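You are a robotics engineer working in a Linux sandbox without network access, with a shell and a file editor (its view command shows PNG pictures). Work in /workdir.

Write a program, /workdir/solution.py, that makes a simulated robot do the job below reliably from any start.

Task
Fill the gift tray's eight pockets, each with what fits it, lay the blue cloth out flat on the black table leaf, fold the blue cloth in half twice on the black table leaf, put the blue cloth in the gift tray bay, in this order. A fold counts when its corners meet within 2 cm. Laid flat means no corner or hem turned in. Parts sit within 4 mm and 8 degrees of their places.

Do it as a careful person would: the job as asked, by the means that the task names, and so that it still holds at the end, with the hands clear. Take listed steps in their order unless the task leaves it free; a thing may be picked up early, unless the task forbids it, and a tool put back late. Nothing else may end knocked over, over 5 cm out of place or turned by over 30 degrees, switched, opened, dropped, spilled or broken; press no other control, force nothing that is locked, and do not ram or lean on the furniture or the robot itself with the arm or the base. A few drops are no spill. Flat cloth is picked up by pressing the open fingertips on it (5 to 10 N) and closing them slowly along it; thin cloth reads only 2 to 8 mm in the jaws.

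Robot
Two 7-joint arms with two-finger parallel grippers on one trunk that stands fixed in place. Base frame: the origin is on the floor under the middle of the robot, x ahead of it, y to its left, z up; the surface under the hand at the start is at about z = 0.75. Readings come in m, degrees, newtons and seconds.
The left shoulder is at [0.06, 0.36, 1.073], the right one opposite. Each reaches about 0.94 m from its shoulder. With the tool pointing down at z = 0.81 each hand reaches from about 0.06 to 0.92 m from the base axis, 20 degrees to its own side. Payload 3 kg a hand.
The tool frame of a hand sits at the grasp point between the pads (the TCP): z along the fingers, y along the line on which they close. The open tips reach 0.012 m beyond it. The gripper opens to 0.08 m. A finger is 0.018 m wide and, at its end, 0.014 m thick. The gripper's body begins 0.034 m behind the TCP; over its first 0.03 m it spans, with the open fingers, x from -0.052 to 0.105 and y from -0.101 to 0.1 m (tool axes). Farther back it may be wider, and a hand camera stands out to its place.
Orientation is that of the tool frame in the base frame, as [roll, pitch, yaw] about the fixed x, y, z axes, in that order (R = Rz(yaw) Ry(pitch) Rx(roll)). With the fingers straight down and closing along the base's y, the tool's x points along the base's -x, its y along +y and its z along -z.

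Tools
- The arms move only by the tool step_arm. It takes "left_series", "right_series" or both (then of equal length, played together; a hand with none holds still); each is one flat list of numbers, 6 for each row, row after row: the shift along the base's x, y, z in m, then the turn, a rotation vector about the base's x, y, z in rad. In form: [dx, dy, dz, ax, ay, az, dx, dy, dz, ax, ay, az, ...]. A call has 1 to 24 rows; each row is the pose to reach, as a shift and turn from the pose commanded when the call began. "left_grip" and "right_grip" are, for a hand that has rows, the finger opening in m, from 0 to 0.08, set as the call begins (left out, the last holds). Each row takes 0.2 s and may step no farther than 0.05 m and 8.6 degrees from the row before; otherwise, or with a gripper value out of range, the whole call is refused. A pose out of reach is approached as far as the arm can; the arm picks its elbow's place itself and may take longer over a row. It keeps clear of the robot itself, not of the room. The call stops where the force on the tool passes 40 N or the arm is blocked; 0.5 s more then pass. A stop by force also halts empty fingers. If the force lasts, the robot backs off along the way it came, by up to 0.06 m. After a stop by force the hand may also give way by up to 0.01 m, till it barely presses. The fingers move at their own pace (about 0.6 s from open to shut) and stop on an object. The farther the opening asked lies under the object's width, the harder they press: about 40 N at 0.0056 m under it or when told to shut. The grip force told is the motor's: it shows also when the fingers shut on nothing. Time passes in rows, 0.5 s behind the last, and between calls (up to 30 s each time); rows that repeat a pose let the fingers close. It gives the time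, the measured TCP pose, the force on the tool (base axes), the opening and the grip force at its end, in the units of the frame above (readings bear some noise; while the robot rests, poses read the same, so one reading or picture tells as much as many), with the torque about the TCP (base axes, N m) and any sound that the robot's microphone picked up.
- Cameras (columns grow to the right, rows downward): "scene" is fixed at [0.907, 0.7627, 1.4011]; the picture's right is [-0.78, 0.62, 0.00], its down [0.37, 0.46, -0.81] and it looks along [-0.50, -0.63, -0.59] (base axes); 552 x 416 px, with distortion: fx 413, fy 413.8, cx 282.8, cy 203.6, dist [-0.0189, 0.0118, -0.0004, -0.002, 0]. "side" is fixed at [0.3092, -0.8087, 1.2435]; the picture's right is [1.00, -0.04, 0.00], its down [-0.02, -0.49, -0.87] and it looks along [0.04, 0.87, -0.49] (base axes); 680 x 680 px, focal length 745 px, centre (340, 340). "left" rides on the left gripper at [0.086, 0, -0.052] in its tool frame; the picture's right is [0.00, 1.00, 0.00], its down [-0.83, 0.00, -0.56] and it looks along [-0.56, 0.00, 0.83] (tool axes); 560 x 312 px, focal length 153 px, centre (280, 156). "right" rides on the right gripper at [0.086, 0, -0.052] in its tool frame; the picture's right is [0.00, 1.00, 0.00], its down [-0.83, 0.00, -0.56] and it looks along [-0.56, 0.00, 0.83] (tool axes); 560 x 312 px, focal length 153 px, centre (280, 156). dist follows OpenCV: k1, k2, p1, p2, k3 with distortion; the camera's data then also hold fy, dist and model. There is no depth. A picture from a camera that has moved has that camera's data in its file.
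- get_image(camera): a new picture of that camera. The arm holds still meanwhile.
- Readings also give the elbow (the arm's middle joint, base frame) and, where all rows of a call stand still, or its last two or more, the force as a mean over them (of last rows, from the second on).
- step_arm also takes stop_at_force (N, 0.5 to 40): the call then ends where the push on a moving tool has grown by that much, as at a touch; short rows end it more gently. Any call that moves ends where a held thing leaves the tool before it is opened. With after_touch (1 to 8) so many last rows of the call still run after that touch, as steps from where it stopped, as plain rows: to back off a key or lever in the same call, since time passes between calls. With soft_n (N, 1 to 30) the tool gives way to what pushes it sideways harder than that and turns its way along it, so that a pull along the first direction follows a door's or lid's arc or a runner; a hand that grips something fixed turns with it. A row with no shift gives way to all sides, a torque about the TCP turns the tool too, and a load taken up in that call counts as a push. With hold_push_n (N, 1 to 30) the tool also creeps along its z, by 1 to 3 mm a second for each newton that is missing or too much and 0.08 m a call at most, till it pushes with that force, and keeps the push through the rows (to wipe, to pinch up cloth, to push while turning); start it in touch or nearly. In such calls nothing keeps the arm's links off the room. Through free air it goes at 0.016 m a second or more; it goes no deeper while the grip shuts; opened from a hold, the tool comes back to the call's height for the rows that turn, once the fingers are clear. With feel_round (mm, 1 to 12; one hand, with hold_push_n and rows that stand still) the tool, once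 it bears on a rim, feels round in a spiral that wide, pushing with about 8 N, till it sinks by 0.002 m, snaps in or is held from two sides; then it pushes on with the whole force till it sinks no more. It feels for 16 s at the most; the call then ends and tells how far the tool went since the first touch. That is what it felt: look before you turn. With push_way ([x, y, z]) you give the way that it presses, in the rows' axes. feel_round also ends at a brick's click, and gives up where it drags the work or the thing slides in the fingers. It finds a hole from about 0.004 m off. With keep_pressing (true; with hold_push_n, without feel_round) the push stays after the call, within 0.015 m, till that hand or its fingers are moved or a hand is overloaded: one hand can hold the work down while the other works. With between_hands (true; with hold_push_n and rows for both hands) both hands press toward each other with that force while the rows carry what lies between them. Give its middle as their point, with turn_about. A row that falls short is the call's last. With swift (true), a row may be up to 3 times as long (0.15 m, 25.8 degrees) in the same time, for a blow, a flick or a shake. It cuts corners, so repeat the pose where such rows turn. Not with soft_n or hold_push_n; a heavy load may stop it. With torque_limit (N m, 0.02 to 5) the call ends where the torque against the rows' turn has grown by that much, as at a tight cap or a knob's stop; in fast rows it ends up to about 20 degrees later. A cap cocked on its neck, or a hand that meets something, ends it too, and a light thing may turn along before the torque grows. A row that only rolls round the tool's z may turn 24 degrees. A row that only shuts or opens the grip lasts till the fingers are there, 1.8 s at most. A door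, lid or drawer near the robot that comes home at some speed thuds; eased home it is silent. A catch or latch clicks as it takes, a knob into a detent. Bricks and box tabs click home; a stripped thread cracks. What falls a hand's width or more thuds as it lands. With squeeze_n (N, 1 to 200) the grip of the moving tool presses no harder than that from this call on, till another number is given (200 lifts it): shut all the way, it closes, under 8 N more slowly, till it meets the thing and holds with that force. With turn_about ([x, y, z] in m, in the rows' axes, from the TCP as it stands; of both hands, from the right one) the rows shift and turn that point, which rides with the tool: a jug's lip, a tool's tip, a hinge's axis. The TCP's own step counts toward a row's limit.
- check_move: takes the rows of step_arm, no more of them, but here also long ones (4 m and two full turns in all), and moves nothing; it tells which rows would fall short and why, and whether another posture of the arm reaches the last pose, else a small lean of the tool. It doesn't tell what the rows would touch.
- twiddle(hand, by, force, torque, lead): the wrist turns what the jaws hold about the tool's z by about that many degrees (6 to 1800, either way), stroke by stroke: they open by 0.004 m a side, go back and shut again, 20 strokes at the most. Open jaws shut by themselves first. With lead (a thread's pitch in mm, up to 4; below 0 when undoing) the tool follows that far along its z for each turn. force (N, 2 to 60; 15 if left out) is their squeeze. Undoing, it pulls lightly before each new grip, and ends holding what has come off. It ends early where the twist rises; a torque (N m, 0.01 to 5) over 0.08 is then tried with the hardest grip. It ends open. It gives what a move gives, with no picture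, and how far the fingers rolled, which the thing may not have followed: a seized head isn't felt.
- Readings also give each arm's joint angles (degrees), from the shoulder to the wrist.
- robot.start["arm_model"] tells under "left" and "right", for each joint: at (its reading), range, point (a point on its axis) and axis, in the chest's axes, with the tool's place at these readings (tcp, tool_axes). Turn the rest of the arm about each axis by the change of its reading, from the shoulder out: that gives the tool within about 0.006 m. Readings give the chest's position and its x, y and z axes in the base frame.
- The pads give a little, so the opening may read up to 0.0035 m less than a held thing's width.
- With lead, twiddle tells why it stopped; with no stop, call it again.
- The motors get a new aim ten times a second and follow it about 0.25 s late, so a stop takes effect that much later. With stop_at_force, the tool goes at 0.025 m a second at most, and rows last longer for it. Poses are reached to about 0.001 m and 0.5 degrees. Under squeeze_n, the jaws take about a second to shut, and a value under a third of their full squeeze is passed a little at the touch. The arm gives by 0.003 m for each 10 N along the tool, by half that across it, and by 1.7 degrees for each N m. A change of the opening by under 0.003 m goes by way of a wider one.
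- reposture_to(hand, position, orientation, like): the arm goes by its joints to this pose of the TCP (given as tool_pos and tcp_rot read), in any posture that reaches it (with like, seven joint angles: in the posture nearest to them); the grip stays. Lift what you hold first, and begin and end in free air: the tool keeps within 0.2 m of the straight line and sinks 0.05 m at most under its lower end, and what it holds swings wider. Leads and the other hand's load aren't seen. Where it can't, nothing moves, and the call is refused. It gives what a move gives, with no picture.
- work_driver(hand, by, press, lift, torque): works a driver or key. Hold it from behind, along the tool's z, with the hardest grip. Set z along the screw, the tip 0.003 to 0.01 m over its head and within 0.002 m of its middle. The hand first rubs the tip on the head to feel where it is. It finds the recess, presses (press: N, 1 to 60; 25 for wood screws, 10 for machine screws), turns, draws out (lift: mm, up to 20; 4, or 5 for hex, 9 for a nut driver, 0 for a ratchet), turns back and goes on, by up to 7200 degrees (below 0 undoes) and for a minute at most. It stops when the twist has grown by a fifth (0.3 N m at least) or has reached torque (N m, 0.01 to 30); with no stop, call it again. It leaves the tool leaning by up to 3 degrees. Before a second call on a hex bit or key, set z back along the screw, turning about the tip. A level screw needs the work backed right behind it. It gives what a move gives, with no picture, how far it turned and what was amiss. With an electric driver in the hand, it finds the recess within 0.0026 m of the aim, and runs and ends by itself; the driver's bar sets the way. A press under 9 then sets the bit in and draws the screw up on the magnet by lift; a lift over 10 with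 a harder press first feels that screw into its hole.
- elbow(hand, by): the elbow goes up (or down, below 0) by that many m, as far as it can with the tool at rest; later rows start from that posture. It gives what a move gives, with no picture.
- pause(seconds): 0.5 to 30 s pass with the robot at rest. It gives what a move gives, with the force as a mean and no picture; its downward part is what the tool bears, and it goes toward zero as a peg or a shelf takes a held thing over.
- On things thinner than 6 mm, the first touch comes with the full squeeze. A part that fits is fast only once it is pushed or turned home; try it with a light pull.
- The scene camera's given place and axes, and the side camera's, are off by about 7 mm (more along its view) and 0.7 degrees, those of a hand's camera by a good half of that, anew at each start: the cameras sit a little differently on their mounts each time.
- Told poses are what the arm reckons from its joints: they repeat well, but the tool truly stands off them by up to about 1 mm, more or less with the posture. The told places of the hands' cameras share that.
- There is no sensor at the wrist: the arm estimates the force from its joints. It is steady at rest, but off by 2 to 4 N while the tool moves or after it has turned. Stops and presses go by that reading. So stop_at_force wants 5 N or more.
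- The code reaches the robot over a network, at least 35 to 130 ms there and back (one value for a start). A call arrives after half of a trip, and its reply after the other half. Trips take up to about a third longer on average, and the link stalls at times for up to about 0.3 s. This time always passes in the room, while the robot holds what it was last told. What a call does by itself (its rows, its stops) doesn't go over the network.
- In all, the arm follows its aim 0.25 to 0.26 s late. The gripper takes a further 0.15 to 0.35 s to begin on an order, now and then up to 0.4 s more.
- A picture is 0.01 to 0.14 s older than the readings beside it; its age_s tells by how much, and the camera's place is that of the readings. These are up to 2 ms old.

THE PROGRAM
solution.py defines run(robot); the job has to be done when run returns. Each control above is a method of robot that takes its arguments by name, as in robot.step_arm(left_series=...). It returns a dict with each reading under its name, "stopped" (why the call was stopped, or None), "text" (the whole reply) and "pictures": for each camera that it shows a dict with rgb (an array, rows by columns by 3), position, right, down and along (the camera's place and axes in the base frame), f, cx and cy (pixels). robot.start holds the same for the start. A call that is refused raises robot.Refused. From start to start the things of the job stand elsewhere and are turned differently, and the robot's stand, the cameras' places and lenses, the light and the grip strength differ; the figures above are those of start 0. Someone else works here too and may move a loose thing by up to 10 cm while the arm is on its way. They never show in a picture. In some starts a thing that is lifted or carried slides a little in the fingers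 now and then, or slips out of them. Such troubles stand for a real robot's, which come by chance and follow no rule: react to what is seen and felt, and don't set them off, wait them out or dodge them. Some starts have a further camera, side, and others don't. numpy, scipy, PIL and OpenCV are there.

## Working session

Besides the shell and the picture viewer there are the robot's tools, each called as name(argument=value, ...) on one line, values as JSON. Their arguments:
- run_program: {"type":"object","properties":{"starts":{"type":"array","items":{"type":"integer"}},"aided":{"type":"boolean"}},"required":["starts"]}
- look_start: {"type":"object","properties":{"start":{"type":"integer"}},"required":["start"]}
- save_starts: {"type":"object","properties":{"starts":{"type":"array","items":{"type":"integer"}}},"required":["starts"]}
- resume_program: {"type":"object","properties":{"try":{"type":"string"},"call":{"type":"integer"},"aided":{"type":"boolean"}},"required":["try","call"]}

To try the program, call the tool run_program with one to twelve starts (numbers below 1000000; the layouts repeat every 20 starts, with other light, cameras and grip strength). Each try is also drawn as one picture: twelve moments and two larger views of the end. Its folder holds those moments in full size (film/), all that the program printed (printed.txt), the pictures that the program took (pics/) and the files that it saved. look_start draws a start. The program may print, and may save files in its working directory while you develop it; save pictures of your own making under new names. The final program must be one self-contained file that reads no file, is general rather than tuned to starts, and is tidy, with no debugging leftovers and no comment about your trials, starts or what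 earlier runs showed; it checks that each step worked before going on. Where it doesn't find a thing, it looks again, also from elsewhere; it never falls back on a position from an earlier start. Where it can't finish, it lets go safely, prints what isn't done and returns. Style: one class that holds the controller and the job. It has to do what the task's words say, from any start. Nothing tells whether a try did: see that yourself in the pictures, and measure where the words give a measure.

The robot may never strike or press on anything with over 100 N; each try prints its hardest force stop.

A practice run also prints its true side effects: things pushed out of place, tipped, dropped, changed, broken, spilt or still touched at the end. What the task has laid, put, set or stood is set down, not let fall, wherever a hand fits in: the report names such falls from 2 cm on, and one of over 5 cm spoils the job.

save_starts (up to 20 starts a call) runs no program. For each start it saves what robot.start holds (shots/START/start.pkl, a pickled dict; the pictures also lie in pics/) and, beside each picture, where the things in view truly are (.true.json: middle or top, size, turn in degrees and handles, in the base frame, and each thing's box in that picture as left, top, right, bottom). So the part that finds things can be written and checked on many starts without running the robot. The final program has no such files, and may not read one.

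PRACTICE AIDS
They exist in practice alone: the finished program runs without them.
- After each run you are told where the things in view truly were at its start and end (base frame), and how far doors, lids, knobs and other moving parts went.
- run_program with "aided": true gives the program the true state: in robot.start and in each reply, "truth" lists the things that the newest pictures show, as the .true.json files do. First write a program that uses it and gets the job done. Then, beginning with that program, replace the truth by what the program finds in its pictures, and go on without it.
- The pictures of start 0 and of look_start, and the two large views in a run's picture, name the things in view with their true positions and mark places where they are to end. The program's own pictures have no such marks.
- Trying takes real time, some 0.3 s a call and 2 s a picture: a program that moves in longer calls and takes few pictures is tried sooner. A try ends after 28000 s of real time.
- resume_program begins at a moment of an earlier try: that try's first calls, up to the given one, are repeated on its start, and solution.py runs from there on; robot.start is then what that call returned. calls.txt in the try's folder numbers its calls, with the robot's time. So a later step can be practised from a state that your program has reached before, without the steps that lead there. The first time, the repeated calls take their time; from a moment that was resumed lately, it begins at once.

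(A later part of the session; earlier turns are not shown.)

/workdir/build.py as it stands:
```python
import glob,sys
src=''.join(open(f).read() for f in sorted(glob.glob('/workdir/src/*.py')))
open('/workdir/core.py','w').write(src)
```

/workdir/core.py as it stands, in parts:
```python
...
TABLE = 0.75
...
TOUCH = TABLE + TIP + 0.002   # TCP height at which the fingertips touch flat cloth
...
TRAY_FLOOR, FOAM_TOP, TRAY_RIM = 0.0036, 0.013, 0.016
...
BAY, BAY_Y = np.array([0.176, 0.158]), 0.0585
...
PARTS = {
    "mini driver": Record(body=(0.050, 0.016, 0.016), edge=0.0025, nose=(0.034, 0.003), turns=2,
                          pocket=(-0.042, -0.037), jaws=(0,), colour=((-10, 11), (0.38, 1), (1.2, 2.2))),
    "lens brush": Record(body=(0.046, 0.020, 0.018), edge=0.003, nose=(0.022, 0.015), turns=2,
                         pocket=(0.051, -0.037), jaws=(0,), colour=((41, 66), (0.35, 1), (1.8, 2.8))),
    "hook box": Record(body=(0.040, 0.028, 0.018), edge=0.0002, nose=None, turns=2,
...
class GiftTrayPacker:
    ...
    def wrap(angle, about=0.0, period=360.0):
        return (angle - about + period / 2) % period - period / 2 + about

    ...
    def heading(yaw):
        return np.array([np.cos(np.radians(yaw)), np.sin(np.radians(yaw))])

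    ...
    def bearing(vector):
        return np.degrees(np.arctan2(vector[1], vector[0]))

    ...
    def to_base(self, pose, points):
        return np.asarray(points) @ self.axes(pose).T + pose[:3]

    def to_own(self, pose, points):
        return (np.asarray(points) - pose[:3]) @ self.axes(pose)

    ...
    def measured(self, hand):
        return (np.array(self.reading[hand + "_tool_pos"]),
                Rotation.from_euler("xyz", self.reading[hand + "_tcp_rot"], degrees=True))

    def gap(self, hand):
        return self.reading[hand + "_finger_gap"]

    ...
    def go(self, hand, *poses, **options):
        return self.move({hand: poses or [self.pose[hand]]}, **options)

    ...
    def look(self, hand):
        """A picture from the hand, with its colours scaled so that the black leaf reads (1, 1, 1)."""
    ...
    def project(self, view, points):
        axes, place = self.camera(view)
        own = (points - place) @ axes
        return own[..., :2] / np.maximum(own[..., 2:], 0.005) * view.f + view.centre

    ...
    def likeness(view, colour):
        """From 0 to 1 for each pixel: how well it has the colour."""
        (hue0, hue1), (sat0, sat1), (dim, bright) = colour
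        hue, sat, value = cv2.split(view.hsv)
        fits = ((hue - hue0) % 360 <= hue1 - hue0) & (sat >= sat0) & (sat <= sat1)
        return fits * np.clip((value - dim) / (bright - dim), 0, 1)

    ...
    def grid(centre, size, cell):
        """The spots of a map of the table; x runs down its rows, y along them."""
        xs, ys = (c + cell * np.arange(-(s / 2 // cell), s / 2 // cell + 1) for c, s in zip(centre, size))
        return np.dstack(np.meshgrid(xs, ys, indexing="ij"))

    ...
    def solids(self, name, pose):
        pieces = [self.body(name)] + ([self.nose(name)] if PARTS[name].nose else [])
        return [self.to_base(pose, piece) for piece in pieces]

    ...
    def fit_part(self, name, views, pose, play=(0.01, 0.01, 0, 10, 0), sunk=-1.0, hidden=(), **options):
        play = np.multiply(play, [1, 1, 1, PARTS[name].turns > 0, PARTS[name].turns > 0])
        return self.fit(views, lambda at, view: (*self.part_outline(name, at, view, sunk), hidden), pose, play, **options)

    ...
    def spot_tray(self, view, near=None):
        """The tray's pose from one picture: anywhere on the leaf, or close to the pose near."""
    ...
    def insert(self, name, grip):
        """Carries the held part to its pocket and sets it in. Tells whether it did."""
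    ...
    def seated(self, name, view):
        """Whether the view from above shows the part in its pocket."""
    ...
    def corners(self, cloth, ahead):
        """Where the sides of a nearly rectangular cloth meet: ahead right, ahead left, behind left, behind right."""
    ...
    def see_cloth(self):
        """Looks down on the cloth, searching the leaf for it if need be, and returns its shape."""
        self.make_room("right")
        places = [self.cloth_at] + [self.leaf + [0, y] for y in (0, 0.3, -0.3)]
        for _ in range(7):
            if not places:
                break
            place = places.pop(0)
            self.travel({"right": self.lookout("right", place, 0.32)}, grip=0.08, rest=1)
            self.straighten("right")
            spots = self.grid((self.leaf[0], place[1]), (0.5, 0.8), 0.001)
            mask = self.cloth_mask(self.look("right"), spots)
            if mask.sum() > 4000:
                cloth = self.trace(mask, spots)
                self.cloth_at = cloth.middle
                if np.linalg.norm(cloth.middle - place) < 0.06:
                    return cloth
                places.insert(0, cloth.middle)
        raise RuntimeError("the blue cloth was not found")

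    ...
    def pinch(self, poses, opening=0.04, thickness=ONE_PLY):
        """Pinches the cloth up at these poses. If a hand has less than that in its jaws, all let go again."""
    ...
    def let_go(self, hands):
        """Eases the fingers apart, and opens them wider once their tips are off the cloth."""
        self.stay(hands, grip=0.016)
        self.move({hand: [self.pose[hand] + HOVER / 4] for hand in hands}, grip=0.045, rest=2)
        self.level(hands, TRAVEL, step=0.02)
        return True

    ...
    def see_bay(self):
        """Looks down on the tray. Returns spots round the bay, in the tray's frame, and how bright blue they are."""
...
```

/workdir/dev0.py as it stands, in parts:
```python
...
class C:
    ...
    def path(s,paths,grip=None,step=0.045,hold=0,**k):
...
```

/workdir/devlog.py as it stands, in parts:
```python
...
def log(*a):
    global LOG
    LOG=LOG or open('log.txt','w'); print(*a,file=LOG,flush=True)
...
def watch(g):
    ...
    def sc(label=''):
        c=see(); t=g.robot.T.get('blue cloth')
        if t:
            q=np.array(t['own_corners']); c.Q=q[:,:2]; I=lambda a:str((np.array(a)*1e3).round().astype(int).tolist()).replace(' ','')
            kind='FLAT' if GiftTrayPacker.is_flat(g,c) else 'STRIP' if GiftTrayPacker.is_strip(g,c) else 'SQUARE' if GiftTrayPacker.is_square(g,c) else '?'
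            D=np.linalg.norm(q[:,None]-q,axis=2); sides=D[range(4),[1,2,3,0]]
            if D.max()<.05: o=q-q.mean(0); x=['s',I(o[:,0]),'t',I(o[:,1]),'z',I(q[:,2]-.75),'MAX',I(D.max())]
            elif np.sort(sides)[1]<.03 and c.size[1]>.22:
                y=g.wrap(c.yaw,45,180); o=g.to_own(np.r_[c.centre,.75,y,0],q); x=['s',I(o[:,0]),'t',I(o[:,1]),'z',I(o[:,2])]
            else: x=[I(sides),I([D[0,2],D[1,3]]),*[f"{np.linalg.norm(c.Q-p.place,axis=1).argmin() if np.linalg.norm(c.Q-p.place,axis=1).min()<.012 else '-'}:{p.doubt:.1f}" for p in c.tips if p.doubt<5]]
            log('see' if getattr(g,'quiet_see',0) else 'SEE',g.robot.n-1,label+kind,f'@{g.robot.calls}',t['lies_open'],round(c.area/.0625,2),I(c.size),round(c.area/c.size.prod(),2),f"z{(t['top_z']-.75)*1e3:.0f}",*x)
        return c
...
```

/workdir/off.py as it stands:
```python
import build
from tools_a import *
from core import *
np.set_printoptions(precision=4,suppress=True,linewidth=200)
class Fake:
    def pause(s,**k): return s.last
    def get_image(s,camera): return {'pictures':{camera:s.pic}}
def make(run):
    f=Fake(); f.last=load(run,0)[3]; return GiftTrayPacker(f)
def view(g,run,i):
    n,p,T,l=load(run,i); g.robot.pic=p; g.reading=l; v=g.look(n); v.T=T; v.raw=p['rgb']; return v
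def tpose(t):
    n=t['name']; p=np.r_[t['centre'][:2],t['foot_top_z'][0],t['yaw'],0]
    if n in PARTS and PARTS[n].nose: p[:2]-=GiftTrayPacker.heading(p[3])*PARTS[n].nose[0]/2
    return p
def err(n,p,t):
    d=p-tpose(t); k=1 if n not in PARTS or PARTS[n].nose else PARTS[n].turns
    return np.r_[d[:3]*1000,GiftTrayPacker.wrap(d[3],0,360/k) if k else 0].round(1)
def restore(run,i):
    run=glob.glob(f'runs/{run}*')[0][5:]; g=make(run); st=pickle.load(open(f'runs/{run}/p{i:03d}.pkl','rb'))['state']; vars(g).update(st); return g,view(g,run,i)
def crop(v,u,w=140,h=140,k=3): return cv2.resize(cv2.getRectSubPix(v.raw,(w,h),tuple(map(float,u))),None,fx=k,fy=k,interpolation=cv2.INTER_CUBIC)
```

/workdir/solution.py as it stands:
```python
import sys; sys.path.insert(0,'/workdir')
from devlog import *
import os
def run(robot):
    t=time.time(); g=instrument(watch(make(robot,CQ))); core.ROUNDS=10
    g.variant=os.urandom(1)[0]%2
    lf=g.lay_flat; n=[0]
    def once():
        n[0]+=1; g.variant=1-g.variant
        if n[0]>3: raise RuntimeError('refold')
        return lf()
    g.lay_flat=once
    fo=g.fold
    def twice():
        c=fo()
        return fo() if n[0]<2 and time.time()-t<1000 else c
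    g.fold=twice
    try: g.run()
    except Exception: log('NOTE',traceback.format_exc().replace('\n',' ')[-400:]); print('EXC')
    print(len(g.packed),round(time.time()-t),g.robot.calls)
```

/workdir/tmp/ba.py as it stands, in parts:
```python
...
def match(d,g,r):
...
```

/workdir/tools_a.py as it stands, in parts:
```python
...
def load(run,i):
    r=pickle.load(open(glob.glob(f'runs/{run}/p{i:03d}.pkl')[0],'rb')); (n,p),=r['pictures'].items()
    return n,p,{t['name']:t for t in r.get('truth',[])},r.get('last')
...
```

View /workdir/tmp/a.png

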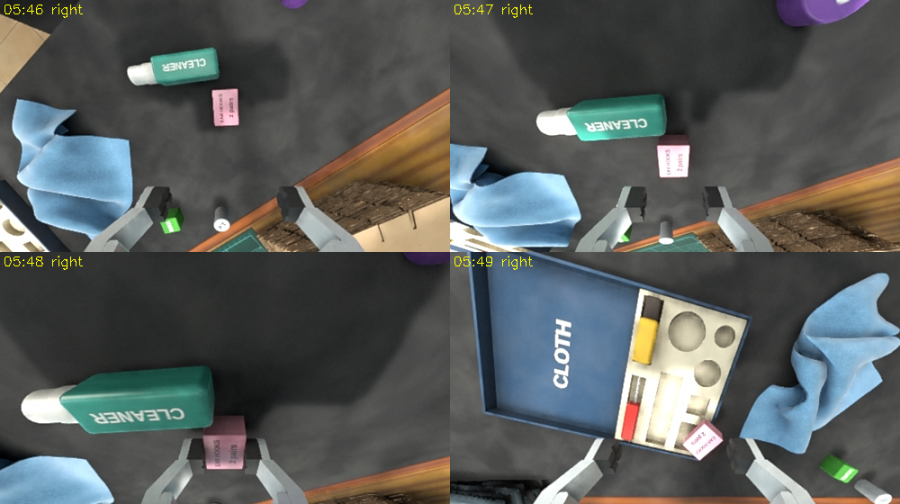

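```bash
cd /workdir; cat src/d_see.py | sed -n 1,215p
```

```text
    # ------------------------------------------------------------------ pictures

    def look(self, hand):
        """A picture from the hand, with its colours scaled so that the black leaf reads (1, 1, 1)."""
        picture = self.robot.get_image(camera=hand)["pictures"][hand]
        rgb = np.asarray(picture["rgb"], np.float32)
        sample = cv2.blur(rgb, (5, 5))[:200:3, ::3].reshape(-1, 3)
        grey = sample[np.ptp(sample, axis=1) <= 0.25 * sample.max(1)]
        level = grey.sum(1)
        rgb = rgb / np.maximum(grey[level <= 1.6 * np.percentile(level, 25)].mean(0), 1)
        return Record(hand=hand, rgb=rgb, hsv=cv2.cvtColor(cv2.GaussianBlur(rgb, (0, 0), 0.7), cv2.COLOR_RGB2HSV),
                      axes=np.c_[picture["right"], picture["down"], picture["along"]],
                      place=np.array(picture["position"]), f=picture["f"],
                      centre=np.array([picture["cx"], picture["cy"]]) - 0.5,
                      tool=self.measured(hand), gap=self.gap(hand))

    def camera(self, view):
        """The camera's axes and place, corrected for the way that it sits on its mount."""
        mount = self.mount[view.hand]
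        return view.axes @ cv2.Rodrigues(np.radians(mount[:3]))[0], view.place + view.axes @ mount[3:]

    def project(self, view, points):
        axes, place = self.camera(view)
        own = (points - place) @ axes
        return own[..., :2] / np.maximum(own[..., 2:], 0.005) * view.f + view.centre

    def shade(self, view, solids=()):
        """The pixels that the gripper or one of the convex solids covers."""
        place, turn = view.tool
        finger = np.r_[self.box((-0.011, 0.011), (0, 0.015), (TIP,)), self.box((-0.012, 0.012), (0, 0.03), (-0.04,))]
        gripper = [(finger + [0, view.gap / 2, 0]) * [1, side, 1] for side in (-1, 1)]
        gripper.append(self.box((-0.03, 0.03), (-0.11, 0.11), (-0.036, -0.06)))
        mask = np.zeros(view.rgb.shape[:2], np.uint8)
        for solid in [turn.apply(piece) + place for piece in gripper] + list(solids):
            cv2.fillConvexPoly(mask, cv2.convexHull(self.project(view, solid).round().astype(np.int32)), 1)
        return cv2.dilate(mask, np.ones((5, 5), np.uint8))

    @staticmethod
    def likeness(view, colour):
        """From 0 to 1 for each pixel: how well it has the colour."""
        (hue0, hue1), (sat0, sat1), (dim, bright) = colour
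        hue, sat, value = cv2.split(view.hsv)
        fits = ((hue - hue0) % 360 <= hue1 - hue0) & (sat >= sat0) & (sat <= sat1)
        return fits * np.clip((value - dim) / (bright - dim), 0, 1)

    @staticmethod
    def bare(view):
        """The pixels that look like the black leaf."""
        return (view.hsv[..., 2] < 1.7) & (view.hsv[..., 1] < 0.3)

    @staticmethod
    def grid(centre, size, cell):
        """The spots of a map of the table; x runs down its rows, y along them."""
        xs, ys = (c + cell * np.arange(-(s / 2 // cell), s / 2 // cell + 1) for c, s in zip(centre, size))
        return np.dstack(np.meshgrid(xs, ys, indexing="ij"))

    def chart(self, view, image, spots, z, unseen=0.0):
        """Redraws an image of the view as a map of the level z."""
        pixels = self.project(view, np.dstack([spots, np.full(spots.shape[:2], z)])).astype(np.float32)
        image = image.astype(np.float32)
        image[self.shade(view) > 0] = unseen
        return cv2.remap(image, pixels, None, cv2.INTER_LINEAR, borderValue=unseen)

    def outside(self, spots, centre, size, yaw=0.0):
        """How far each spot lies outside the rectangle; below 0 within it."""
        own = (spots - centre[:2]) @ np.c_[self.heading(yaw), self.heading(yaw + 90)]
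        return (np.abs(own) - np.asarray(size[:2]) / 2).max(-1)

    @staticmethod
    def contrast(chart, within, around):
        """For each spot of a map: its mean within a shape set there, less its mean around the shape."""
        kernel = within / within.sum() - around / around.sum()
        return cv2.filter2D(chart, -1, kernel.astype(np.float32), borderType=cv2.BORDER_CONSTANT)

    # ------------------------------------------------------------------ fitting outlines

    @staticmethod
    def body(name):
        """Points that span the part's body with its rounded edges, in its own frame."""
        part = PARTS[name]
        half, arc = np.array(part.body) / 2 - part.edge, np.radians([0, 30, 60, 90])
        if part.turns:
            corner = half + part.edge * np.array([[np.cos(a) * np.cos(b), np.sin(a) * np.cos(b), np.sin(b)]
                                                  for a in arc for b in arc])
        else:
            corner = np.array([[r * np.cos(a), r * np.sin(a), z] for a in np.radians(range(0, 91, 10))
                               for r, z in half[1:] + part.edge * np.c_[np.cos(arc), np.sin(arc)]])
        return np.vstack([corner * signs for signs in product((-1, 1), repeat=3)]) + [0, 0, part.body[2] / 2]

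    def nose(self, name):
        length, _, height = PARTS[name].body
        reach, thick = PARTS[name].nose
        return self.box((0, reach), (-thick / 2, thick / 2), (-thick / 2, thick / 2)) + [length / 2, 0, height / 2]

    def solids(self, name, pose):
        pieces = [self.body(name)] + ([self.nose(name)] if PARTS[name].nose else [])
        return [self.to_base(pose, piece) for piece in pieces]

    @staticmethod
    def along(corners, spacing):
        """Evenly spaced points on a closed polygon, and the polygon's direction at each."""
        sides = np.roll(corners, -1, 0) - corners
        lengths = np.linalg.norm(sides, axis=1)
        marks = np.arange(spacing / 2, lengths.sum(), spacing)
        which = np.searchsorted(np.cumsum(lengths), marks)
        ways = sides[which] / lengths[which, None]
        return corners[which] + ways * (marks - (np.cumsum(lengths) - lengths)[which])[:, None], ways

    def part_outline(self, name, pose, view, sunk):
        """The silhouette of the part's body above the level sunk, passing over the root of its nose: points and directions."""
        body, (length, _, height) = self.body(name), PARTS[name].body
        pixels = self.project(view, self.to_base(pose, body)).astype(np.float32)
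        points, ways = self.along(body[cv2.convexHull(pixels, clockwise=True, returnPoints=False).ravel()], 0.0015)
        shown = np.ones(len(points), bool)
        if PARTS[name].nose:
            thick, aside = PARTS[name].nose[1], np.abs(points[:, 1])
            under = (points[:, 0] > length / 2 - 0.004) & (points[:, 2] < 0.7 * height)
            root = under & (aside < 0.3 * thick - 0.001)
            points[root, 0], points[root, 2] = length / 2, (height + thick) / 2
            shown = ~under | root | (aside > 0.7 * thick + 0.001)
        shown &= points[:, 2] >= sunk
        return points[shown], ways[shown]

    def tray_outline(self, pose, view, held=()):
        """The rims of the foam and its pockets: points, directions, and the solids that may hide them."""
        foam = self.box((-FOAM_X, FOAM_X), FOAM_Y, (FOAM_TOP,))[[0, 2, 3, 1]]
        points, ways = self.along(foam, 0.004)
        eye = self.to_own(pose, self.camera(view)[1])
        behind_wall = (np.cross(ways, eye - points)[:, 2] < 0) & (ways[:, 0] > -0.5)
        points[behind_wall, 2] = TRAY_RIM
        rims, solids = [(points, ways)], list(held)
        for name, part in PARTS.items():
            x, y = (part.body[0] + (part.nose or (0,))[0]) / 2 + 0.001, part.body[1] / 2 + 0.001
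            middle = np.r_[part.pocket, 0]
            if name in self.packed:
                block = self.box((-x, x), (-y, y), (FOAM_TOP - TRAY_FLOOR, part.body[2])) if part.turns else self.body(name)
                solids.append(self.to_base(pose, block + middle + [0, 0, TRAY_FLOOR]))
            elif part.turns:
                rims.append(self.along(self.box((-x, x), (-y, y), (FOAM_TOP,))[[0, 1, 3, 2]] + middle, 0.004))
            else:
                ring = np.array([np.r_[self.heading(-a) * x, FOAM_TOP] for a in range(0, 360, 10)])
                rims.append(self.along(ring + middle, 0.004))
        return *(np.vstack(column) for column in zip(*rims)), solids

    def find_edges(self, view, pose, outline, reach, bright):
        """Looks for an edge across the outline at each of its points, up to reach pixels away.

        The thing lies to the left of its outline. It is brighter than what is beside it, or else
        is told from that by its colour.
        """
        points, ways, solids = outline(pose, view)
        pixels = self.project(view, self.to_base(pose, points))
        shown = ndimage.map_coordinates(self.shade(view, solids), pixels.T[::-1], order=0, cval=1) == 0
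        points, ways, pixels = points[shown], ways[shown], pixels[shown]
        if len(points) < 8:
            return None
        tangents = self.project(view, self.to_base(pose, points + 1e-4 * ways)) - pixels
        normals = tangents[:, ::-1] * [-1, 1] / np.maximum(np.linalg.norm(tangents, axis=1), 1e-9)[:, None]
        offsets = np.arange(-reach - 0.75, reach + 0.76, 0.125)
        lines = (pixels[:, None] + normals[:, None] * offsets[:, None]).astype(np.float32)
        profiles = cv2.remap(cv2.GaussianBlur(view.rgb, (0, 0), 0.5), lines, None, cv2.INTER_CUBIC,
                             borderMode=cv2.BORDER_REPLICATE)
        if bright:
            tint = np.tile([1.0, 1.0, 0.0], (len(points), 1))
        else:
            tint = np.median(profiles[:, 0], axis=0) - profiles[:, -4:].mean(1)
            tint -= 0.75 * tint.mean(1, keepdims=True)
        levels = np.einsum("ijk,ik->ij", profiles, tint / np.maximum(np.linalg.norm(tint, axis=1), 1e-6)[:, None])
        drops, offsets = levels[:, :-12] - levels[:, 12:], offsets[6:-6]
        best = (drops * np.exp(-(offsets / reach) ** 2 / (2 if reach > 3 else 20))).argmax(1)
        found = (drops.max(1) > 0.12) & (np.abs(offsets[best]) < reach)
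        return Record(view=view, points=points[found], normals=normals[found], count=len(points),
                      pixels=(pixels + normals * offsets[best, None])[found])

    def fit(self, views, outline, pose, play, reaches=(5, 3, 2), bright=False, mount_play=None, seeds=None):
        """Moves the outline onto the edges in the views; with mount_play, the camera on its mount too.

        play tells how far the pose may be off, along and about the thing's own axes; seeds tell
        where the thing seems to be in each view. Returns the pose and the share of the outline
        that lies on an edge in the worst view.
        """
        hand, start, share = views[0].hand, np.array(pose, float), 0.0
        play = np.r_[play, np.zeros(6) if mount_play is None else mount_play]
        mount, free = self.mount[hand].copy(), np.flatnonzero(play)

        def apply(values):
            change = np.zeros(11)
            change[free] = values * play[free]
            self.mount[hand] = mount + change[5:]
            return np.r_[self.to_base(start, change[:3]), start[3:] + change[3:5]]

        def misses(values, matches):
            at = apply(values)
            return [((self.project(m.view, self.to_base(at, m.points)) - m.pixels) * m.normals).sum(1) for m in matches]

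        values = np.zeros(len(free))
        for reach in reaches:
            poses, seeds = seeds or [apply(values)] * len(views), None
            matches = [self.find_edges(view, at, outline, reach, bright) for view, at in zip(views, poses)]
            matches = [match for match in matches if match]
            if not matches:
                return apply(0 * values), 0.0
            values = least_squares(lambda v: np.concatenate(misses(v, matches) + [np.tile(v / 4, 16)]), values,
                                   loss="cauchy", f_scale=reach / 3).x
            share = min((np.abs(miss) < 1.2).sum() / m.count for miss, m in zip(misses(values, matches), matches))
        return apply(values), share

    def fit_part(self, name, views, pose, play=(0.01, 0.01, 0, 10, 0), sunk=-1.0, hidden=(), **options):
        play = np.multiply(play, [1, 1, 1, PARTS[name].turns > 0, PARTS[name].turns > 0])
        return self.fit(views, lambda at, view: (*self.part_outline(name, at, view, sunk), hidden), pose, play, **options)

    def fit_tray(self, views, pose, held=(), **options):
        return self.fit(views, lambda at, view: self.tray_outline(at, view, held), pose, (0.01, 0.01, 0, 4, 0),
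                        bright=True, **options)
```

```bash
cd /workdir; cat > tmp/seat2.py <<'E'
import sys,re; sys.path.insert(0,'/workdir')
from off import *
import collections
pat=collections.Counter()
for d in sorted(glob.glob('runs/0[5-9]*')):
    try: L=open(d+'/log.txt').read().split('\n')
    except: continue
    cur=collections.defaultdict(str)
    for l in L:
        m=re.match(r' *seated \((.*), v(\d+)\) -> (\w)',l)
        if m: cur[m[1]]+=m[3]
        if l.strip().startswith('check_pockets'):
            for k,v in cur.items(): pat[(v,k if v!='T' else '')]+=1
            cur.clear()
print(sorted(pat.items()))
E
python3 tmp/seat2.py
```

```text
[(('F', 'screw vial'), 2), (('FF', 'gel pot'), 2), (('FF', 'pad pot'), 1), (('FF', 'screw vial'), 1), (('FF', 'wax cube'), 1), (('FFF', 'cleaner bottle'), 2), (('FFF', 'gel pot'), 3), (('FFF', 'hook box'), 1), (('FFF', 'lens brush'), 1), (('FFF', 'mini driver'), 2), (('FFF', 'pad pot'), 11), (('FFF', 'screw vial'), 3), (('FFF', 'wax cube'), 3), (('FFT', 'hook box'), 3), (('FFT', 'lens brush'), 1), (('FFT', 'mini driver'), 1), (('FFT', 'pad pot'), 2), (('FFT', 'screw vial'), 2), (('FFT', 'wax cube'), 4), (('FT', 'cleaner bottle'), 1), (('FT', 'gel pot'), 3), (('FT', 'hook box'), 3), (('FT', 'lens brush'), 2), (('FT', 'mini driver'), 2), (('FT', 'pad pot'), 6), (('FT', 'screw vial'), 6), (('FT', 'wax cube'), 6), (('T', ''), 672)]
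```

```bash
cd /workdir; cat > tmp/seat3.py <<'E'
import sys,re; sys.path.insert(0,'/workdir')
from off import *
import collections
rows=[]
for d in sorted(glob.glob('runs/0[5-9]*')):
    try: L=open(d+'/log.txt').read().split('\n')
    except: continue
    cache=None
    for l in L:
        m=re.match(r' *seated \((.*), v(\d+)\) -> (\w)',l)
        if not m: continue
        name,i=m[1],int(m[2])
        if cache!=i: g,v=restore(d[5:],i); cache=i; p=g.spot_tray(v,g.tray); g.tray=g.tray if p is None else p
        if name not in v.T: continue
        part=PARTS[name]; tp=tpose(v.T[name]); 
        turn=min((0,180) if part.nose else (0,),key=lambda t:np.linalg.norm((g.seat(name,t)-tp)[:2]))
        seat=g.seat(name,turn); ok=np.linalg.norm((seat-tp)[:3])<.004
        pose,share=g.fit_part(name,[v],seat,(0.005,0.005,0,5,0),FOAM_TOP-TRAY_FLOOR,reaches=(2,))
        inside=np.zeros(v.rgb.shape[:2],np.uint8); cv2.fillConvexPoly(inside,cv2.convexHull(g.project(v,g.solids(name,pose)[0]).round().astype(np.int32)),1)
        D=ndimage.distance_transform_edt(1-inside); ring=(D>3)&(D<8)
        col=g.likeness(v,part.colour)
        rival=max(g.fit_part(name,[v],np.r_[seat[:2],TABLE+FOAM_TOP,seat[3]+t,0],(.01,.01,0,10,0),reaches=(6,4,2))[1] for t in ((30,60,90,120,150) if part.turns else (0,))) if name in('hook box','screw vial') else 0
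        rows.append((name,ok,g.seated(name,v),round(share,2),round(col[inside>0].mean(),2),round(col[ring].mean(),3),round(rival,2),d[5:],i,((tp-seat)[:3]*1e3).round().tolist()))
pickle.dump(rows,open('tmp/seat3.pkl','wb'))
for n in PARTS:
    R=np.array([r[3:7] for r in rows if r[0]==n and r[1]]); print(n,len(R),sum(not r[2] for r in rows if r[0]==n and r[1]),*[np.percentile(R[:,k],[0,5,50,95,100]).round(2).tolist() for k in range(4)])
for r in rows:
    if not r[1]: print(*r)
E
timeout 550 python3 tmp/seat3.py 2>&1 | cut -c1-200 | head -50
```

```text
/workdir/tmp/seat3.py:23: RuntimeWarning: Mean of empty slice.
  rows.append((name,ok,g.seated(name,v),round(share,2),round(col[inside>0].mean(),2),round(col[ring].mean(),3),round(rival,2),d[5:],i,((tp-seat)[:3]*1e3).round().tolist()))
numpy/_core/_methods.py:144: RuntimeWarning: invalid value encountered in divide
  ret = ret.dtype.type(ret / rcount)
mini driver 90 3 [0.0, 0.79, 0.96, 1.0, 1.0] [nan, nan, nan, nan, nan] [0.0, 0.0, 0.0, 0.0, 0.01] [0.0, 0.0, 0.0, 0.0, 0.0]
lens brush 90 0 [0.53, 0.91, 1.0, 1.0, 1.0] [0.38, 0.71, 0.85, 0.91, 0.94] [0.0, 0.0, 0.0, 0.0, 0.01] [0.0, 0.0, 0.0, 0.0, 0.0]
hook box 89 2 [0.0, 0.73, 0.93, 1.0, 1.0] [nan, nan, nan, nan, nan] [0.0, 0.0, 0.0, 0.0, 0.0] [0.0, 0.39, 0.48, 0.75, 0.82]
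wax cube 108 2 [0.0, 0.83, 0.96, 1.0, 1.0] [nan, nan, nan, nan, nan] [0.0, 0.0, 0.0, 0.0, 0.0] [0.0, 0.0, 0.0, 0.0, 0.0]
screw vial 103 4 [0.58, 0.69, 0.83, 1.0, 1.0] [0.45, 0.53, 0.76, 0.94, 0.99] [0.18, 0.3, 0.53, 0.8, 0.85] [0.33, 0.44, 0.68, 0.83, 0.95]
pad pot 117 2 [0.66, 0.81, 1.0, 1.0, 1.0] [0.05, 0.3, 0.82, 0.95, 0.98] [0.0, 0.0, 0.0, 0.0, 0.0] [0.0, 0.0, 0.0, 0.0, 0.0]
gel pot 95 0 [0.64, 0.7, 0.94, 1.0, 1.0] [0.54, 0.62, 0.75, 0.83, 0.85] [0.0, 0.0, 0.0, 0.0, 0.0] [0.0, 0.0, 0.0, 0.0, 0.0]
cleaner bottle 89 1 [0.78, 0.85, 0.91, 1.0, 1.0] [0.66, 0.69, 0.79, 0.91, 0.97] [0.0, 0.0, 0.0, 0.0, 0.05] [0.0, 0.0, 0.0, 0.0, 0.0]
cleaner bottle False False 0.85 0.0 0.0 0 061_start83 102 [-82.0, 353.0, -4.0]
cleaner bottle False False 0.81 0.0 0.0 0 061_start83 103 [-82.0, 353.0, -4.0]
cleaner bottle False False 0.81 0.0 0.0 0 061_start83 104 [-82.0, 353.0, -4.0]
gel pot False False 0.42 0.84 0.0 0 061_start83 307 [-4.0, -2.0, 0.0]
cleaner bottle False False 0.83 0.41 0.0 0 061_start83 307 [-6.0, -1.0, -3.0]
mini driver False False 0.0 0.0 0.0 0 061_start83 307 [-5.0, -1.0, 0.0]
hook box False False 0.0 0.0 0.0 0.0 061_start83 307 [-5.0, -2.0, 0.0]
pad pot False False 0.34 0.74 0.147 0 061_start83 307 [-5.0, -2.0, 0.0]
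lens brush False True 0.53 0.81 0.029 0 061_start83 307 [-6.0, -1.0, 0.0]
screw vial False False 0.35 0.9 0.698 0.75 061_start83 307 [-4.0, -1.0, 0.0]
wax cube False False 0.38 0.56 0.154 0 061_start83 307 [-5.0, -2.0, 0.0]
screw vial False False 0.46 0.83 0.571 0.48 061_start85 92 [-3.0, -5.0, -3.0]
screw vial False True 0.7 0.9 0.883 0.63 061_start85 93 [-3.0, -4.0, -3.0]
gel pot False False 0.56 0.0 0.0 0 061_start86 75 [-50.0, 162.0, 0.0]
gel pot False False 0.8 0.0 0.0 0 061_start86 76 [-50.0, 161.0, 0.0]
mini driver False False 0.74 0.0 0.0 0 061_start87 18 [33.0, 228.0, -4.0]
mini driver False False 0.61 0.0 0.0 0 061_start87 19 [33.0, 228.0, -4.0]
mini driver False False 0.62 0.0 0.0 0 061_start87 20 [33.0, 228.0, -4.0]
mini driver False False 0.74 0.0 0.0 0 061_start87 28 [17.0, 138.0, 0.0]
mini driver False False 0.84 0.0 0.0 0 061_start87 29 [17.0, 138.0, 0.0]
mini driver False False 0.7 0.0 0.0 0 061_start87 30 [17.0, 138.0, 0.0]
mini driver False True 0.76 0.68 0.109 0 061_start90 24 [-14.0, -2.0, 0.0]
lens brush False False 0.48 0.76 0.147 0 061_start90 33 [-12.0, -1.0, 0.0]
cleaner bottle False False 0.7 0.0 0.0 0 061_start90 74 [-24.0, 159.0, 0.0]
cleaner bottle False False 0.65 0.0 0.0 0 061_start90 75 [-20.0, 159.0, 0.0]
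cleaner bottle False False 0.67 0.0 0.0 0 061_start90 76 [-20.0, 160.0, 0.0]
wax cube False True 0.53 0.56 0.18 0 061_start90 86 [-7.0, -1.0, 0.0]
lens brush False True 0.54 0.81 0.046 0 061_start90 86 [-7.0, -1.0, 0.0]
cleaner bottle False True 0.89 0.73 0.0 0 061_start90 86 [-7.0, -2.0, 0.0]
pad pot False False 0.15 0.74 0.096 0 061_start90 86 [-7.0, -1.0, 0.0]
gel pot False False 0.46 0.81 0.0 0 061_start90 86 [-6.0, -3.0, 0.0]
hook box False True 0.61 0.74 0.146 0.42 061_start90 86 [-6.0, -2.0, 0.0]
screw vial False False 0.3 0.72 0.47 0.77 061_start90 86 [-7.0, -1.0, 0.0]
mini driver False True 0.91 0.71 0.0 0 061_start90 86 [-6.0, -1.0, 0.0]
pad pot False False 0.24 0.82 0.121 0 061_start90 118 [-5.0, -0.0, 0.0]
wax cube False True 0.7 0.62 0.116 0 061_start90 118 [-5.0, -1.0, 0.0]
pad pot False False 0.15 0.84 0.0 0 061_start90 173 [-6.0, -1.0, 0.0]
pad pot False False 0.3 0.9 0.0 0 061_start90 175 [-5.0, -1.0, 0.0]
```

```bash
cd /workdir; python3 - <<'E' | cut -c1-150 | head -30
import pickle,numpy as np
R=pickle.load(open('tmp/seat3.pkl','rb'))
for r in R:
    if not r[1] and not r[7].startswith('061') and np.abs(r[9]).max()<40: print(*r)
for n in('hook box','screw vial'):
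    print(n,np.nanpercentile([r[4] for r in R if r[0]==n and r[1]],[0,2,5,50]),np.nanpercentile([r[5] for r in R if r[0]==n and r[1]],[50,95,99,100]))
print([r for r in R if r[0]=='screw vial' and not r[1] and np.abs(r[9]).max()>10])
E
```

```text
mini driver False True 0.96 0.84 0.0 0 063_start96 21 [4.0, -1.0, 0.0]
lens brush False True 0.68 0.75 0.0 0 063_start98 92 [4.0, -1.0, 0.0]
hook box False False 0.49 0.13 0.091 0.53 093_start105 49 [-5.0, 16.0, 5.0]
hook box False False 0.47 0.05 0.051 0.54 093_start105 50 [-5.0, 16.0, 5.0]
hook box False True 0.53 0.14 0.082 0.65 093_start105 51 [-5.0, 16.0, 5.0]
hook box False False 0.47 0.1 0.056 0.54 093_start105 87 [-5.0, 16.0, 5.0]
hook box False False 0.46 0.12 0.047 0.41 093_start105 88 [-5.0, 15.0, 5.0]
hook box False True 0.51 0.1 0.057 0.61 093_start105 89 [-5.0, 16.0, 5.0]
hook box False False 0.42 0.05 0.021 0.52 093_start105 162 [-4.0, 14.0, 1.0]
hook box False True 0.53 0.31 0.092 0.47 093_start105 163 [-4.0, 14.0, 1.0]
hook box [0.         0.         0.         0.80000001] [0. 0. 0. 0.]
screw vial [0.44999999 0.47       0.53099998 0.75999999] [0.53299999 0.79709998 0.81288002 0.85299999]
[('screw vial', np.False_, False, np.float64(0.37), np.float32(0.64), np.float32(0.463), np.float64(0.61), '061_start91', 48, [-11.0, 1.0, 0.0])]
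```

```bash
cd /workdir; cat > pk.py <<'E'
import sys; sys.path.insert(0,'/workdir')
from off import *
ims=[]
for a in sys.argv[2:]:
    r,ids=a.split(':')
    for i in map(int,ids.split(',')):
        g,v=restore(r,i); t=v.T['blue cloth']; q=np.array(t['own_corners']); c=np.array(t['centre']); u=g.project(v,c)
        w=int(np.linalg.norm(g.project(v,c+[0,.09,0])-g.project(v,c-[0,.09,0]))); k=300/w
        im=cv2.resize(cv2.getRectSubPix(v.raw,(w,w),tuple(map(float,u))),(300,300),interpolation=cv2.INTER_CUBIC)
        for p in q: cv2.circle(im,tuple(((g.project(v,p)-u)*k+149.5).round().astype(int).tolist()),2,(255,0,0),-1)
        cv2.putText(im,f'{r[-3:]}:{i} {np.linalg.norm(q[:,None]-q,axis=2).max()*1e3:.0f}',(3,15),0,.5,(255,255,0)); ims.append(im)
grid(ims,int(sys.argv[1]))
E
python3 pk.py 4 093_start102:96,99 093_start108:95,98 093_start115:113,116 093_start119:124,127 093_start103:123,126 093_start105:158,161
```

```text
(no output)
```

View /workdir/tmp/a.png

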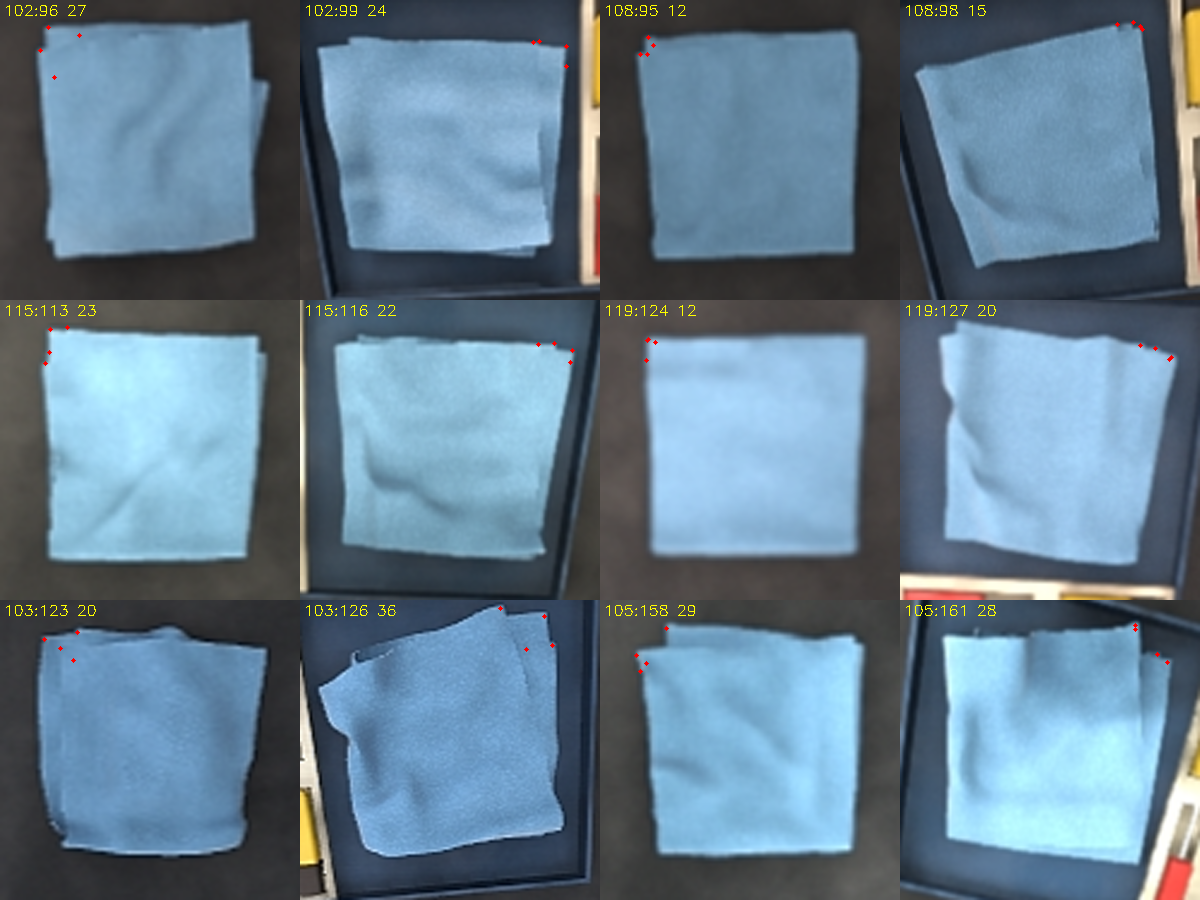

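```bash
cd /workdir; cat tmp/sol_queue.py notes.py; grep -h "^SEE.*SQUARE" runs/093_start114/log.txt | cut -c1-200; grep -h "NOTE landed" runs/093_start114/log.txt; sed -n 428,433p runs/093_start114/calls.txt | cut -c1-80; python3 - <<'E'
from off import *
for d in sorted(glob.glob('runs/093*')+glob.glob('runs/063*')+glob.glob('runs/061*')):
    f=sorted(glob.glob(d+'/p[0-9]*.pkl'))[-1]; s=pickle.load(open(f,'rb'))['state']; g=make(d[5:]); print(int(d.split('start')[1])%20,s['leaf'][0].round(3),g.to_base(s['tray'],(0,BAY_Y,0))[:2].round(2),round(s['tray'][3]),end=' | ')
E
```

```text
import sys; sys.path.insert(0,'/workdir')
from exp3 import *
def run(robot):
    line=pop(); log('NOTE',line); run,code=line.split(' ',1); g=begin(robot,run)
    try: exec(code,{**globals(),'g':g})
    except Exception: log('NOTE',traceback.format_exc().replace('\n',' ')[-400:]); print('EXC')
import sys,glob,re
for d in sorted(glob.glob('runs/*'))[-int(sys.argv[1]):]:
    print('==',d[5:])
    for l in open(d+'/log.txt'):
        if l.startswith(('SEE','NOTE')): print('  '+re.sub(r'\b0\.','.',re.sub(r'^(NOTE|SEE) ','',l.strip()))[:int(sys.argv[2]) if len(sys.argv)>2 else 150])
SEE 97 SQUARE @431 0.25 0.26 [130,130] 0.98 z14 s [-5,-3,7,-1] t [-1,1,-4,4] z [3,6,2,3] MAX 12
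SEE 98 SQUARE @433 0.25 0.26 [129,131] 0.98 z14 s [-5,-3,7,-1] t [-1,1,-4,4] z [3,6,2,3] MAX 12
SEE 119 SQUARE @642 0.27 0.26 [131,131] 0.96 z13 s [-4,4,4,-3] t [-2,-2,1,4] z [2,4,1,2] MAX 9
NOTE landed 95 @420 [27, 35] [-109,-108,-98,-106] [-59,-58,-62,-55] [3,6,2,3] 8
NOTE landed 117 @631 [27, 35] [-106,-96,-98,-105] [-62,-63,-59,-56] [2,3,1,3] 8
NOTE landed 121 @658 [30] [-111,-100,-106,-110] [-59,-53,-59,-58] [9,11,5,8] 7
428 744.5 s step_arm
429 744.6 s get_image
430 746.7 s step_arm
431 746.8 s get_image
432 748.5 s step_arm
433 748.5 s get_image
0 0.416 [ 0.39 -0.17] -6 | 1 0.616 [ 0.61 -0.35] -177 | 2 0.516 [ 0.5  -0.45] -177 | 3 0.512 [ 0.48 -0.28] 7 | 4 0.472 [ 0.43 -0.27] 3 | 5 0.472 [ 0.41 -0.34] 166 | 6 0.416 [ 0.39 -0.28] 3 | 7 0.42 [ 0.4 -0.4] -1 | 8 0.512 [ 0.5  -0.56] -173 | 9 0.472 [ 0.44 -0.36] -4 | 10 0.468 [ 0.44 -0.22] 9 | 11 0.616 [ 0.61 -0.36] -2 | 9 0.472 [ 0.44 -0.36] -4 | 12 0.512 [ 0.5 -0.3] 4 | 13 0.42 [ 0.39 -0.33] 1 | 14 0.42 [ 0.39 -0.3 ] -3 | 15 0.408 [ 0.4 -0.2] -2 | 16 0.564 [ 0.53 -0.28] 0 | 17 0.372 [ 0.32 -0.29] -2 | 18 0.464 [ 0.45 -0.33] -3 | 0 0.416 [ 0.39 -0.17] -8 | 2 0.516 [ 0.5  -0.46] -177 | 3 0.512 [ 0.47 -0.36] 6 | 5 0.468 [ 0.41 -0.34] 166 | 7 0.416 [ 0.39 -0.4 ] -1 | 8 0.512 [ 0.5  -0.57] -173 | 11 0.612 [ 0.61 -0.36] -2 | 14 0.412 [ 0.39 -0.3 ] -4 | 15 0.416 [ 0.4 -0.2] -2 | 16 0.564 [ 0.53 -0.29] 1 | 17 0.372 [ 0.32 -0.29] -3 | 19 0.568 [ 0.52 -0.33] 87 | 
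```

```bash
cd /workdir; grep -n -A8 -E "^def (pop|begin)" exp3.py | cut -c1-200 | head -24
cat > exp4.py <<'E'
from devlog import *
from exp3 import pop,begin
def pr(g,label):
    g.look('right'); t=g.robot.T['blue cloth']; q=np.array(t['own_corners']); m=g.measured('right')[0]
    o=g.to_own(np.r_[m[:2],TABLE,g.pose['right'][3],0],q)*1e3
    log('NOTE',label,g.robot.n-1,round(g.gap('right')*1e4),*[str(a).replace(' ','') for a in o.T.round().astype(int).tolist()],'MAX',round(np.linalg.norm(q[:,None]-q,axis=2).max()*1e3))
def apex(g,d=.018,op=.06,push=7):
    c=g.see_cloth(); A=g.corners(c,0)[1]; out=g.bearing(A-c.middle)
    ok=g.pinch({'right':np.r_[A-d*g.heading(out),TOUCH,out,0]},op); pr(g,'pin'); g.d=d
    return ok
def ship(g,way=-45,steps=((.2,.2),(.15,.16),(.09,.13),(.045,.08),(.02,.03),(0,.004))):
    p=g.pose['right']; L=.177-g.d
    g.go('right',*[np.r_[p[:2]-b*g.heading(p[3]),TOUCH+z,p[3],0] for b,z in((0,.04),(.03,.12),(.08,.2))],step=.015,rest=2); pr(g,'hang')
    way=g.wrap(g.tray[3]+45,way,90); mid=g.to_base(g.tray,(0,BAY_Y,0))[:2]; end=mid+(.09-g.d)*g.heading(way)
    P=[np.r_[end-b*g.heading(way),TOUCH+TRAY_FLOOR+z,way,0] for b,z in steps]
    g.go('right',P[0]+[0,0,.02,0,0],step=.02,rest=4); g.go('right',*P,step=.015); pr(g,'landed'); g.let_go(['right']); g.see_bay(); pr(g,'bay')
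E
sed 's/exp3/exp4/' tmp/sol_queue.py > tmp/sol_q4.py; cp tmp/sol_q4.py solution.py
cat > tmp/queue.txt <<'E'
093_start114 apex(g) and ship(g)
093_start114 apex(g,.025,.07) and ship(g)
E
```

```text
2:def pop():
3-    L=open('/workdir/tmp/queue.txt').read().strip().split('\n'); open('/workdir/tmp/queue.txt','w').write('\n'.join(L[1:])+'\n'); return L[0]
4:def begin(robot,run):
5-    g=resume(robot,run); g.choose_spot(); return g
6-def pinch2(g,poses,op,f=7,s1=7.5,s2=30,f2=4):
7-    assert g.press(poses,op,f)
8-    g.stay(poses,rest=1,hold_push_n=f,grip=0,squeeze_n=s1); a=[g.gap(h) for h in poses]
9-    g.stay(poses,rest=1,hold_push_n=f2,grip=0,squeeze_n=s2); log('NOTE gaps',a)
10-    return True
11-def fold2(g,op=.062,inset=.06,span=.102,off=0,stretch=0,side=False,pre=None,how=pinch2,**k):
12-    strip=g.see_cloth()
```

resume_program(try="093_start114", call=433, aided=true)

```text
start 114: the program ran to its end; ended at 786 s after 22 calls; force stops 2, the hardest at 40 N; side effects: none; picture: runs/094_start114/film.png
truly, at the start (base frame, m): gift tray middle [0.384, -0.36, 0.758], turned -4.0 degrees; cleaner bottle middle [0.338, 0.262, 0.763], turned -93.0 degrees; mini driver middle [0.368, 0.154, 0.758], turned 62.0 degrees; lens brush middle [0.472, 0.468, 0.759], turned -18.0 degrees; gel pot middle [0.299, 0.132, 0.761], turned 2.0 degrees; pad pot middle [0.44, 0.221, 0.76], turned 95.0 degrees; screw vial middle [0.496, 0.124, 0.763], turned -173.0 degrees; hook box middle [0.504, 0.334, 0.759], turned -111.0 degrees; wax cube middle [0.416, 0.318, 0.761], turned 42.0 degrees; blue cloth middle [0.377, -0.046, 0.767], its own corners [[0.319, 0.032, 0.751], [0.358, -0.056, 0.751], [0.447, -0.14, 0.751], [0.41, 0.058, 0.751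]], 37% lying open; black table leaf top [0.418, 0.0, 0.75], turned -90.0 degrees; gift tray bay top [0.388, -0.301, 0.753], turned -4.0 degrees; corner tab middle [0.654, 0.212, 0.805], turned to 0.0 degrees (shut 0.0, open 90.0); box near end wall middle [0.646, 0.166, 0.806], turned to 3.0 degrees (shut 0.0, open 90.0); box near end wall middle [0.645, 0.164, 0.803], turned to 0.0 degrees (shut 0.0, open 90.0); lid ear middle [0.662, 0.256, 0.804], turned to 0.0 degrees (shut 0.0, open 90.0)
truly, at the end (base frame, m): gift tray middle [0.384, -0.359, 0.758], turned -4.0 degrees; cleaner bottle middle [0.343, -0.431, 0.767], turned -4.0 degrees; mini driver middle [0.34, -0.392, 0.762], turned -4.0 degrees; lens brush middle [0.432, -0.398, 0.763], turned -4.0 degrees; gel pot middle [0.44, -0.44, 0.765], turned 70.0 degrees; pad pot middle [0.4, -0.474, 0.764], turned 76.0 degrees; screw vial middle [0.443, -0.483, 0.767], turned 168.0 degrees; hook box middle [0.313, -0.47, 0.763], turned 176.0 degrees; wax cube middle [0.359, -0.472, 0.765], turned 177.0 degrees; blue cloth middle [0.394, -0.305, 0.767], its own corners [[0.343, -0.241, 0.755], [0.342, -0.245, 0.755], [0.348, -0.284, 0.758], [0.332, -0.264, 0.757]], 21% lying open; black table leaf top [0.418, 0.0, 0.75], turned -90.0 degrees; gift tray bay top [0.388, -0.3, 0.753], turned -4.0 degrees; left temple arm middle [0.65, -0.159, 0.779], turned to -0.0 degrees (shut 85.0, open 0.0); clear plastic bag middle [0.711, -0.387, 0.753], its own corners [[0.605, -0.352, 0.755], [0.614, -0.443, 0.751], [0.823, -0.422, 0.751], [0.814, -0.33, 0.755]], 100% lying open; clear plastic bag middle [0.713, -0.415, 0.758], its own corners [[0.603, -0.391, 0.759], [0.623, -0.481, 0.762], [0.827, -0.438, 0.753], [0.809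, -0.348, 0.759]], 100% lying open; clear plastic bag middle [0.715, -0.414, 0.755], its own corners [[0.604, -0.408, 0.754], [0.638, -0.492, 0.764], [0.832, -0.418, 0.753], [0.8, -0.333, 0.759]], 100% lying open
truly, parts that move: corner tab turns from 0 (shut) to 90 (open) degrees: 0 at the start, 0 to 90 on the way, 90 at the end; box near end wall turns from 0 (shut) to 90 (open) degrees: 3 at the start, 3 to 3 on the way, 3 at the end; box near end wall turns from 0 (shut) to 90 (open) degrees: 0 at the start, 0 to 0 on the way, 0 at the end; lid ear turns from 0 (shut) to 90 (open) degrees: 0 at the start, 0 to 90 on the way, 90 at the end; lid ear turns from 0 (shut) to 90 (open) degrees: 0 at the start, 0 to 0 on the way, 0 at the end; lid ear turns from 0 (shut) to 90 (open) degrees: 90 at the start, 90 to 90 on the way, 90 at the end; tuck flap turns from 0 (shut) to 105 (open) degrees: 90 at the start, 90 to 90 on the way, 90 at the end; left temple arm turns from 85 (shut) to 0 (open) degrees: -0 at the start, -0 to -0 on the way, -0 at the end
```

```bash
cd /workdir; python3 notes.py 1; python3 hp.py 3 094:1,2,3,4
```

```text
== 094_start114
  093_start114 apex(g) and ship(g)
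  0 SQUARE @4 .25 .26 [130,131] .97 z14 s [-5,-3,7,-1] t [-1,1,-4,4] z [3,6,2,3] MAX 12
  pin 1 38 [-152,-149,-147,-147] [2,0,-8,0] [2,4,1,2] MAX 11
  hang 2 38 [-43,-43,0,-23] [-10,-9,-28,-25] [69,76,63,62] MAX 48
  landed 3 41 [-144,-141,-108,-134] [4,1,-19,-19] [5,5,9,7] MAX 43
  bay 5 799 [-106,-107,-101,-117] [88,84,45,65] [5,5,8,7] MAX 43
```

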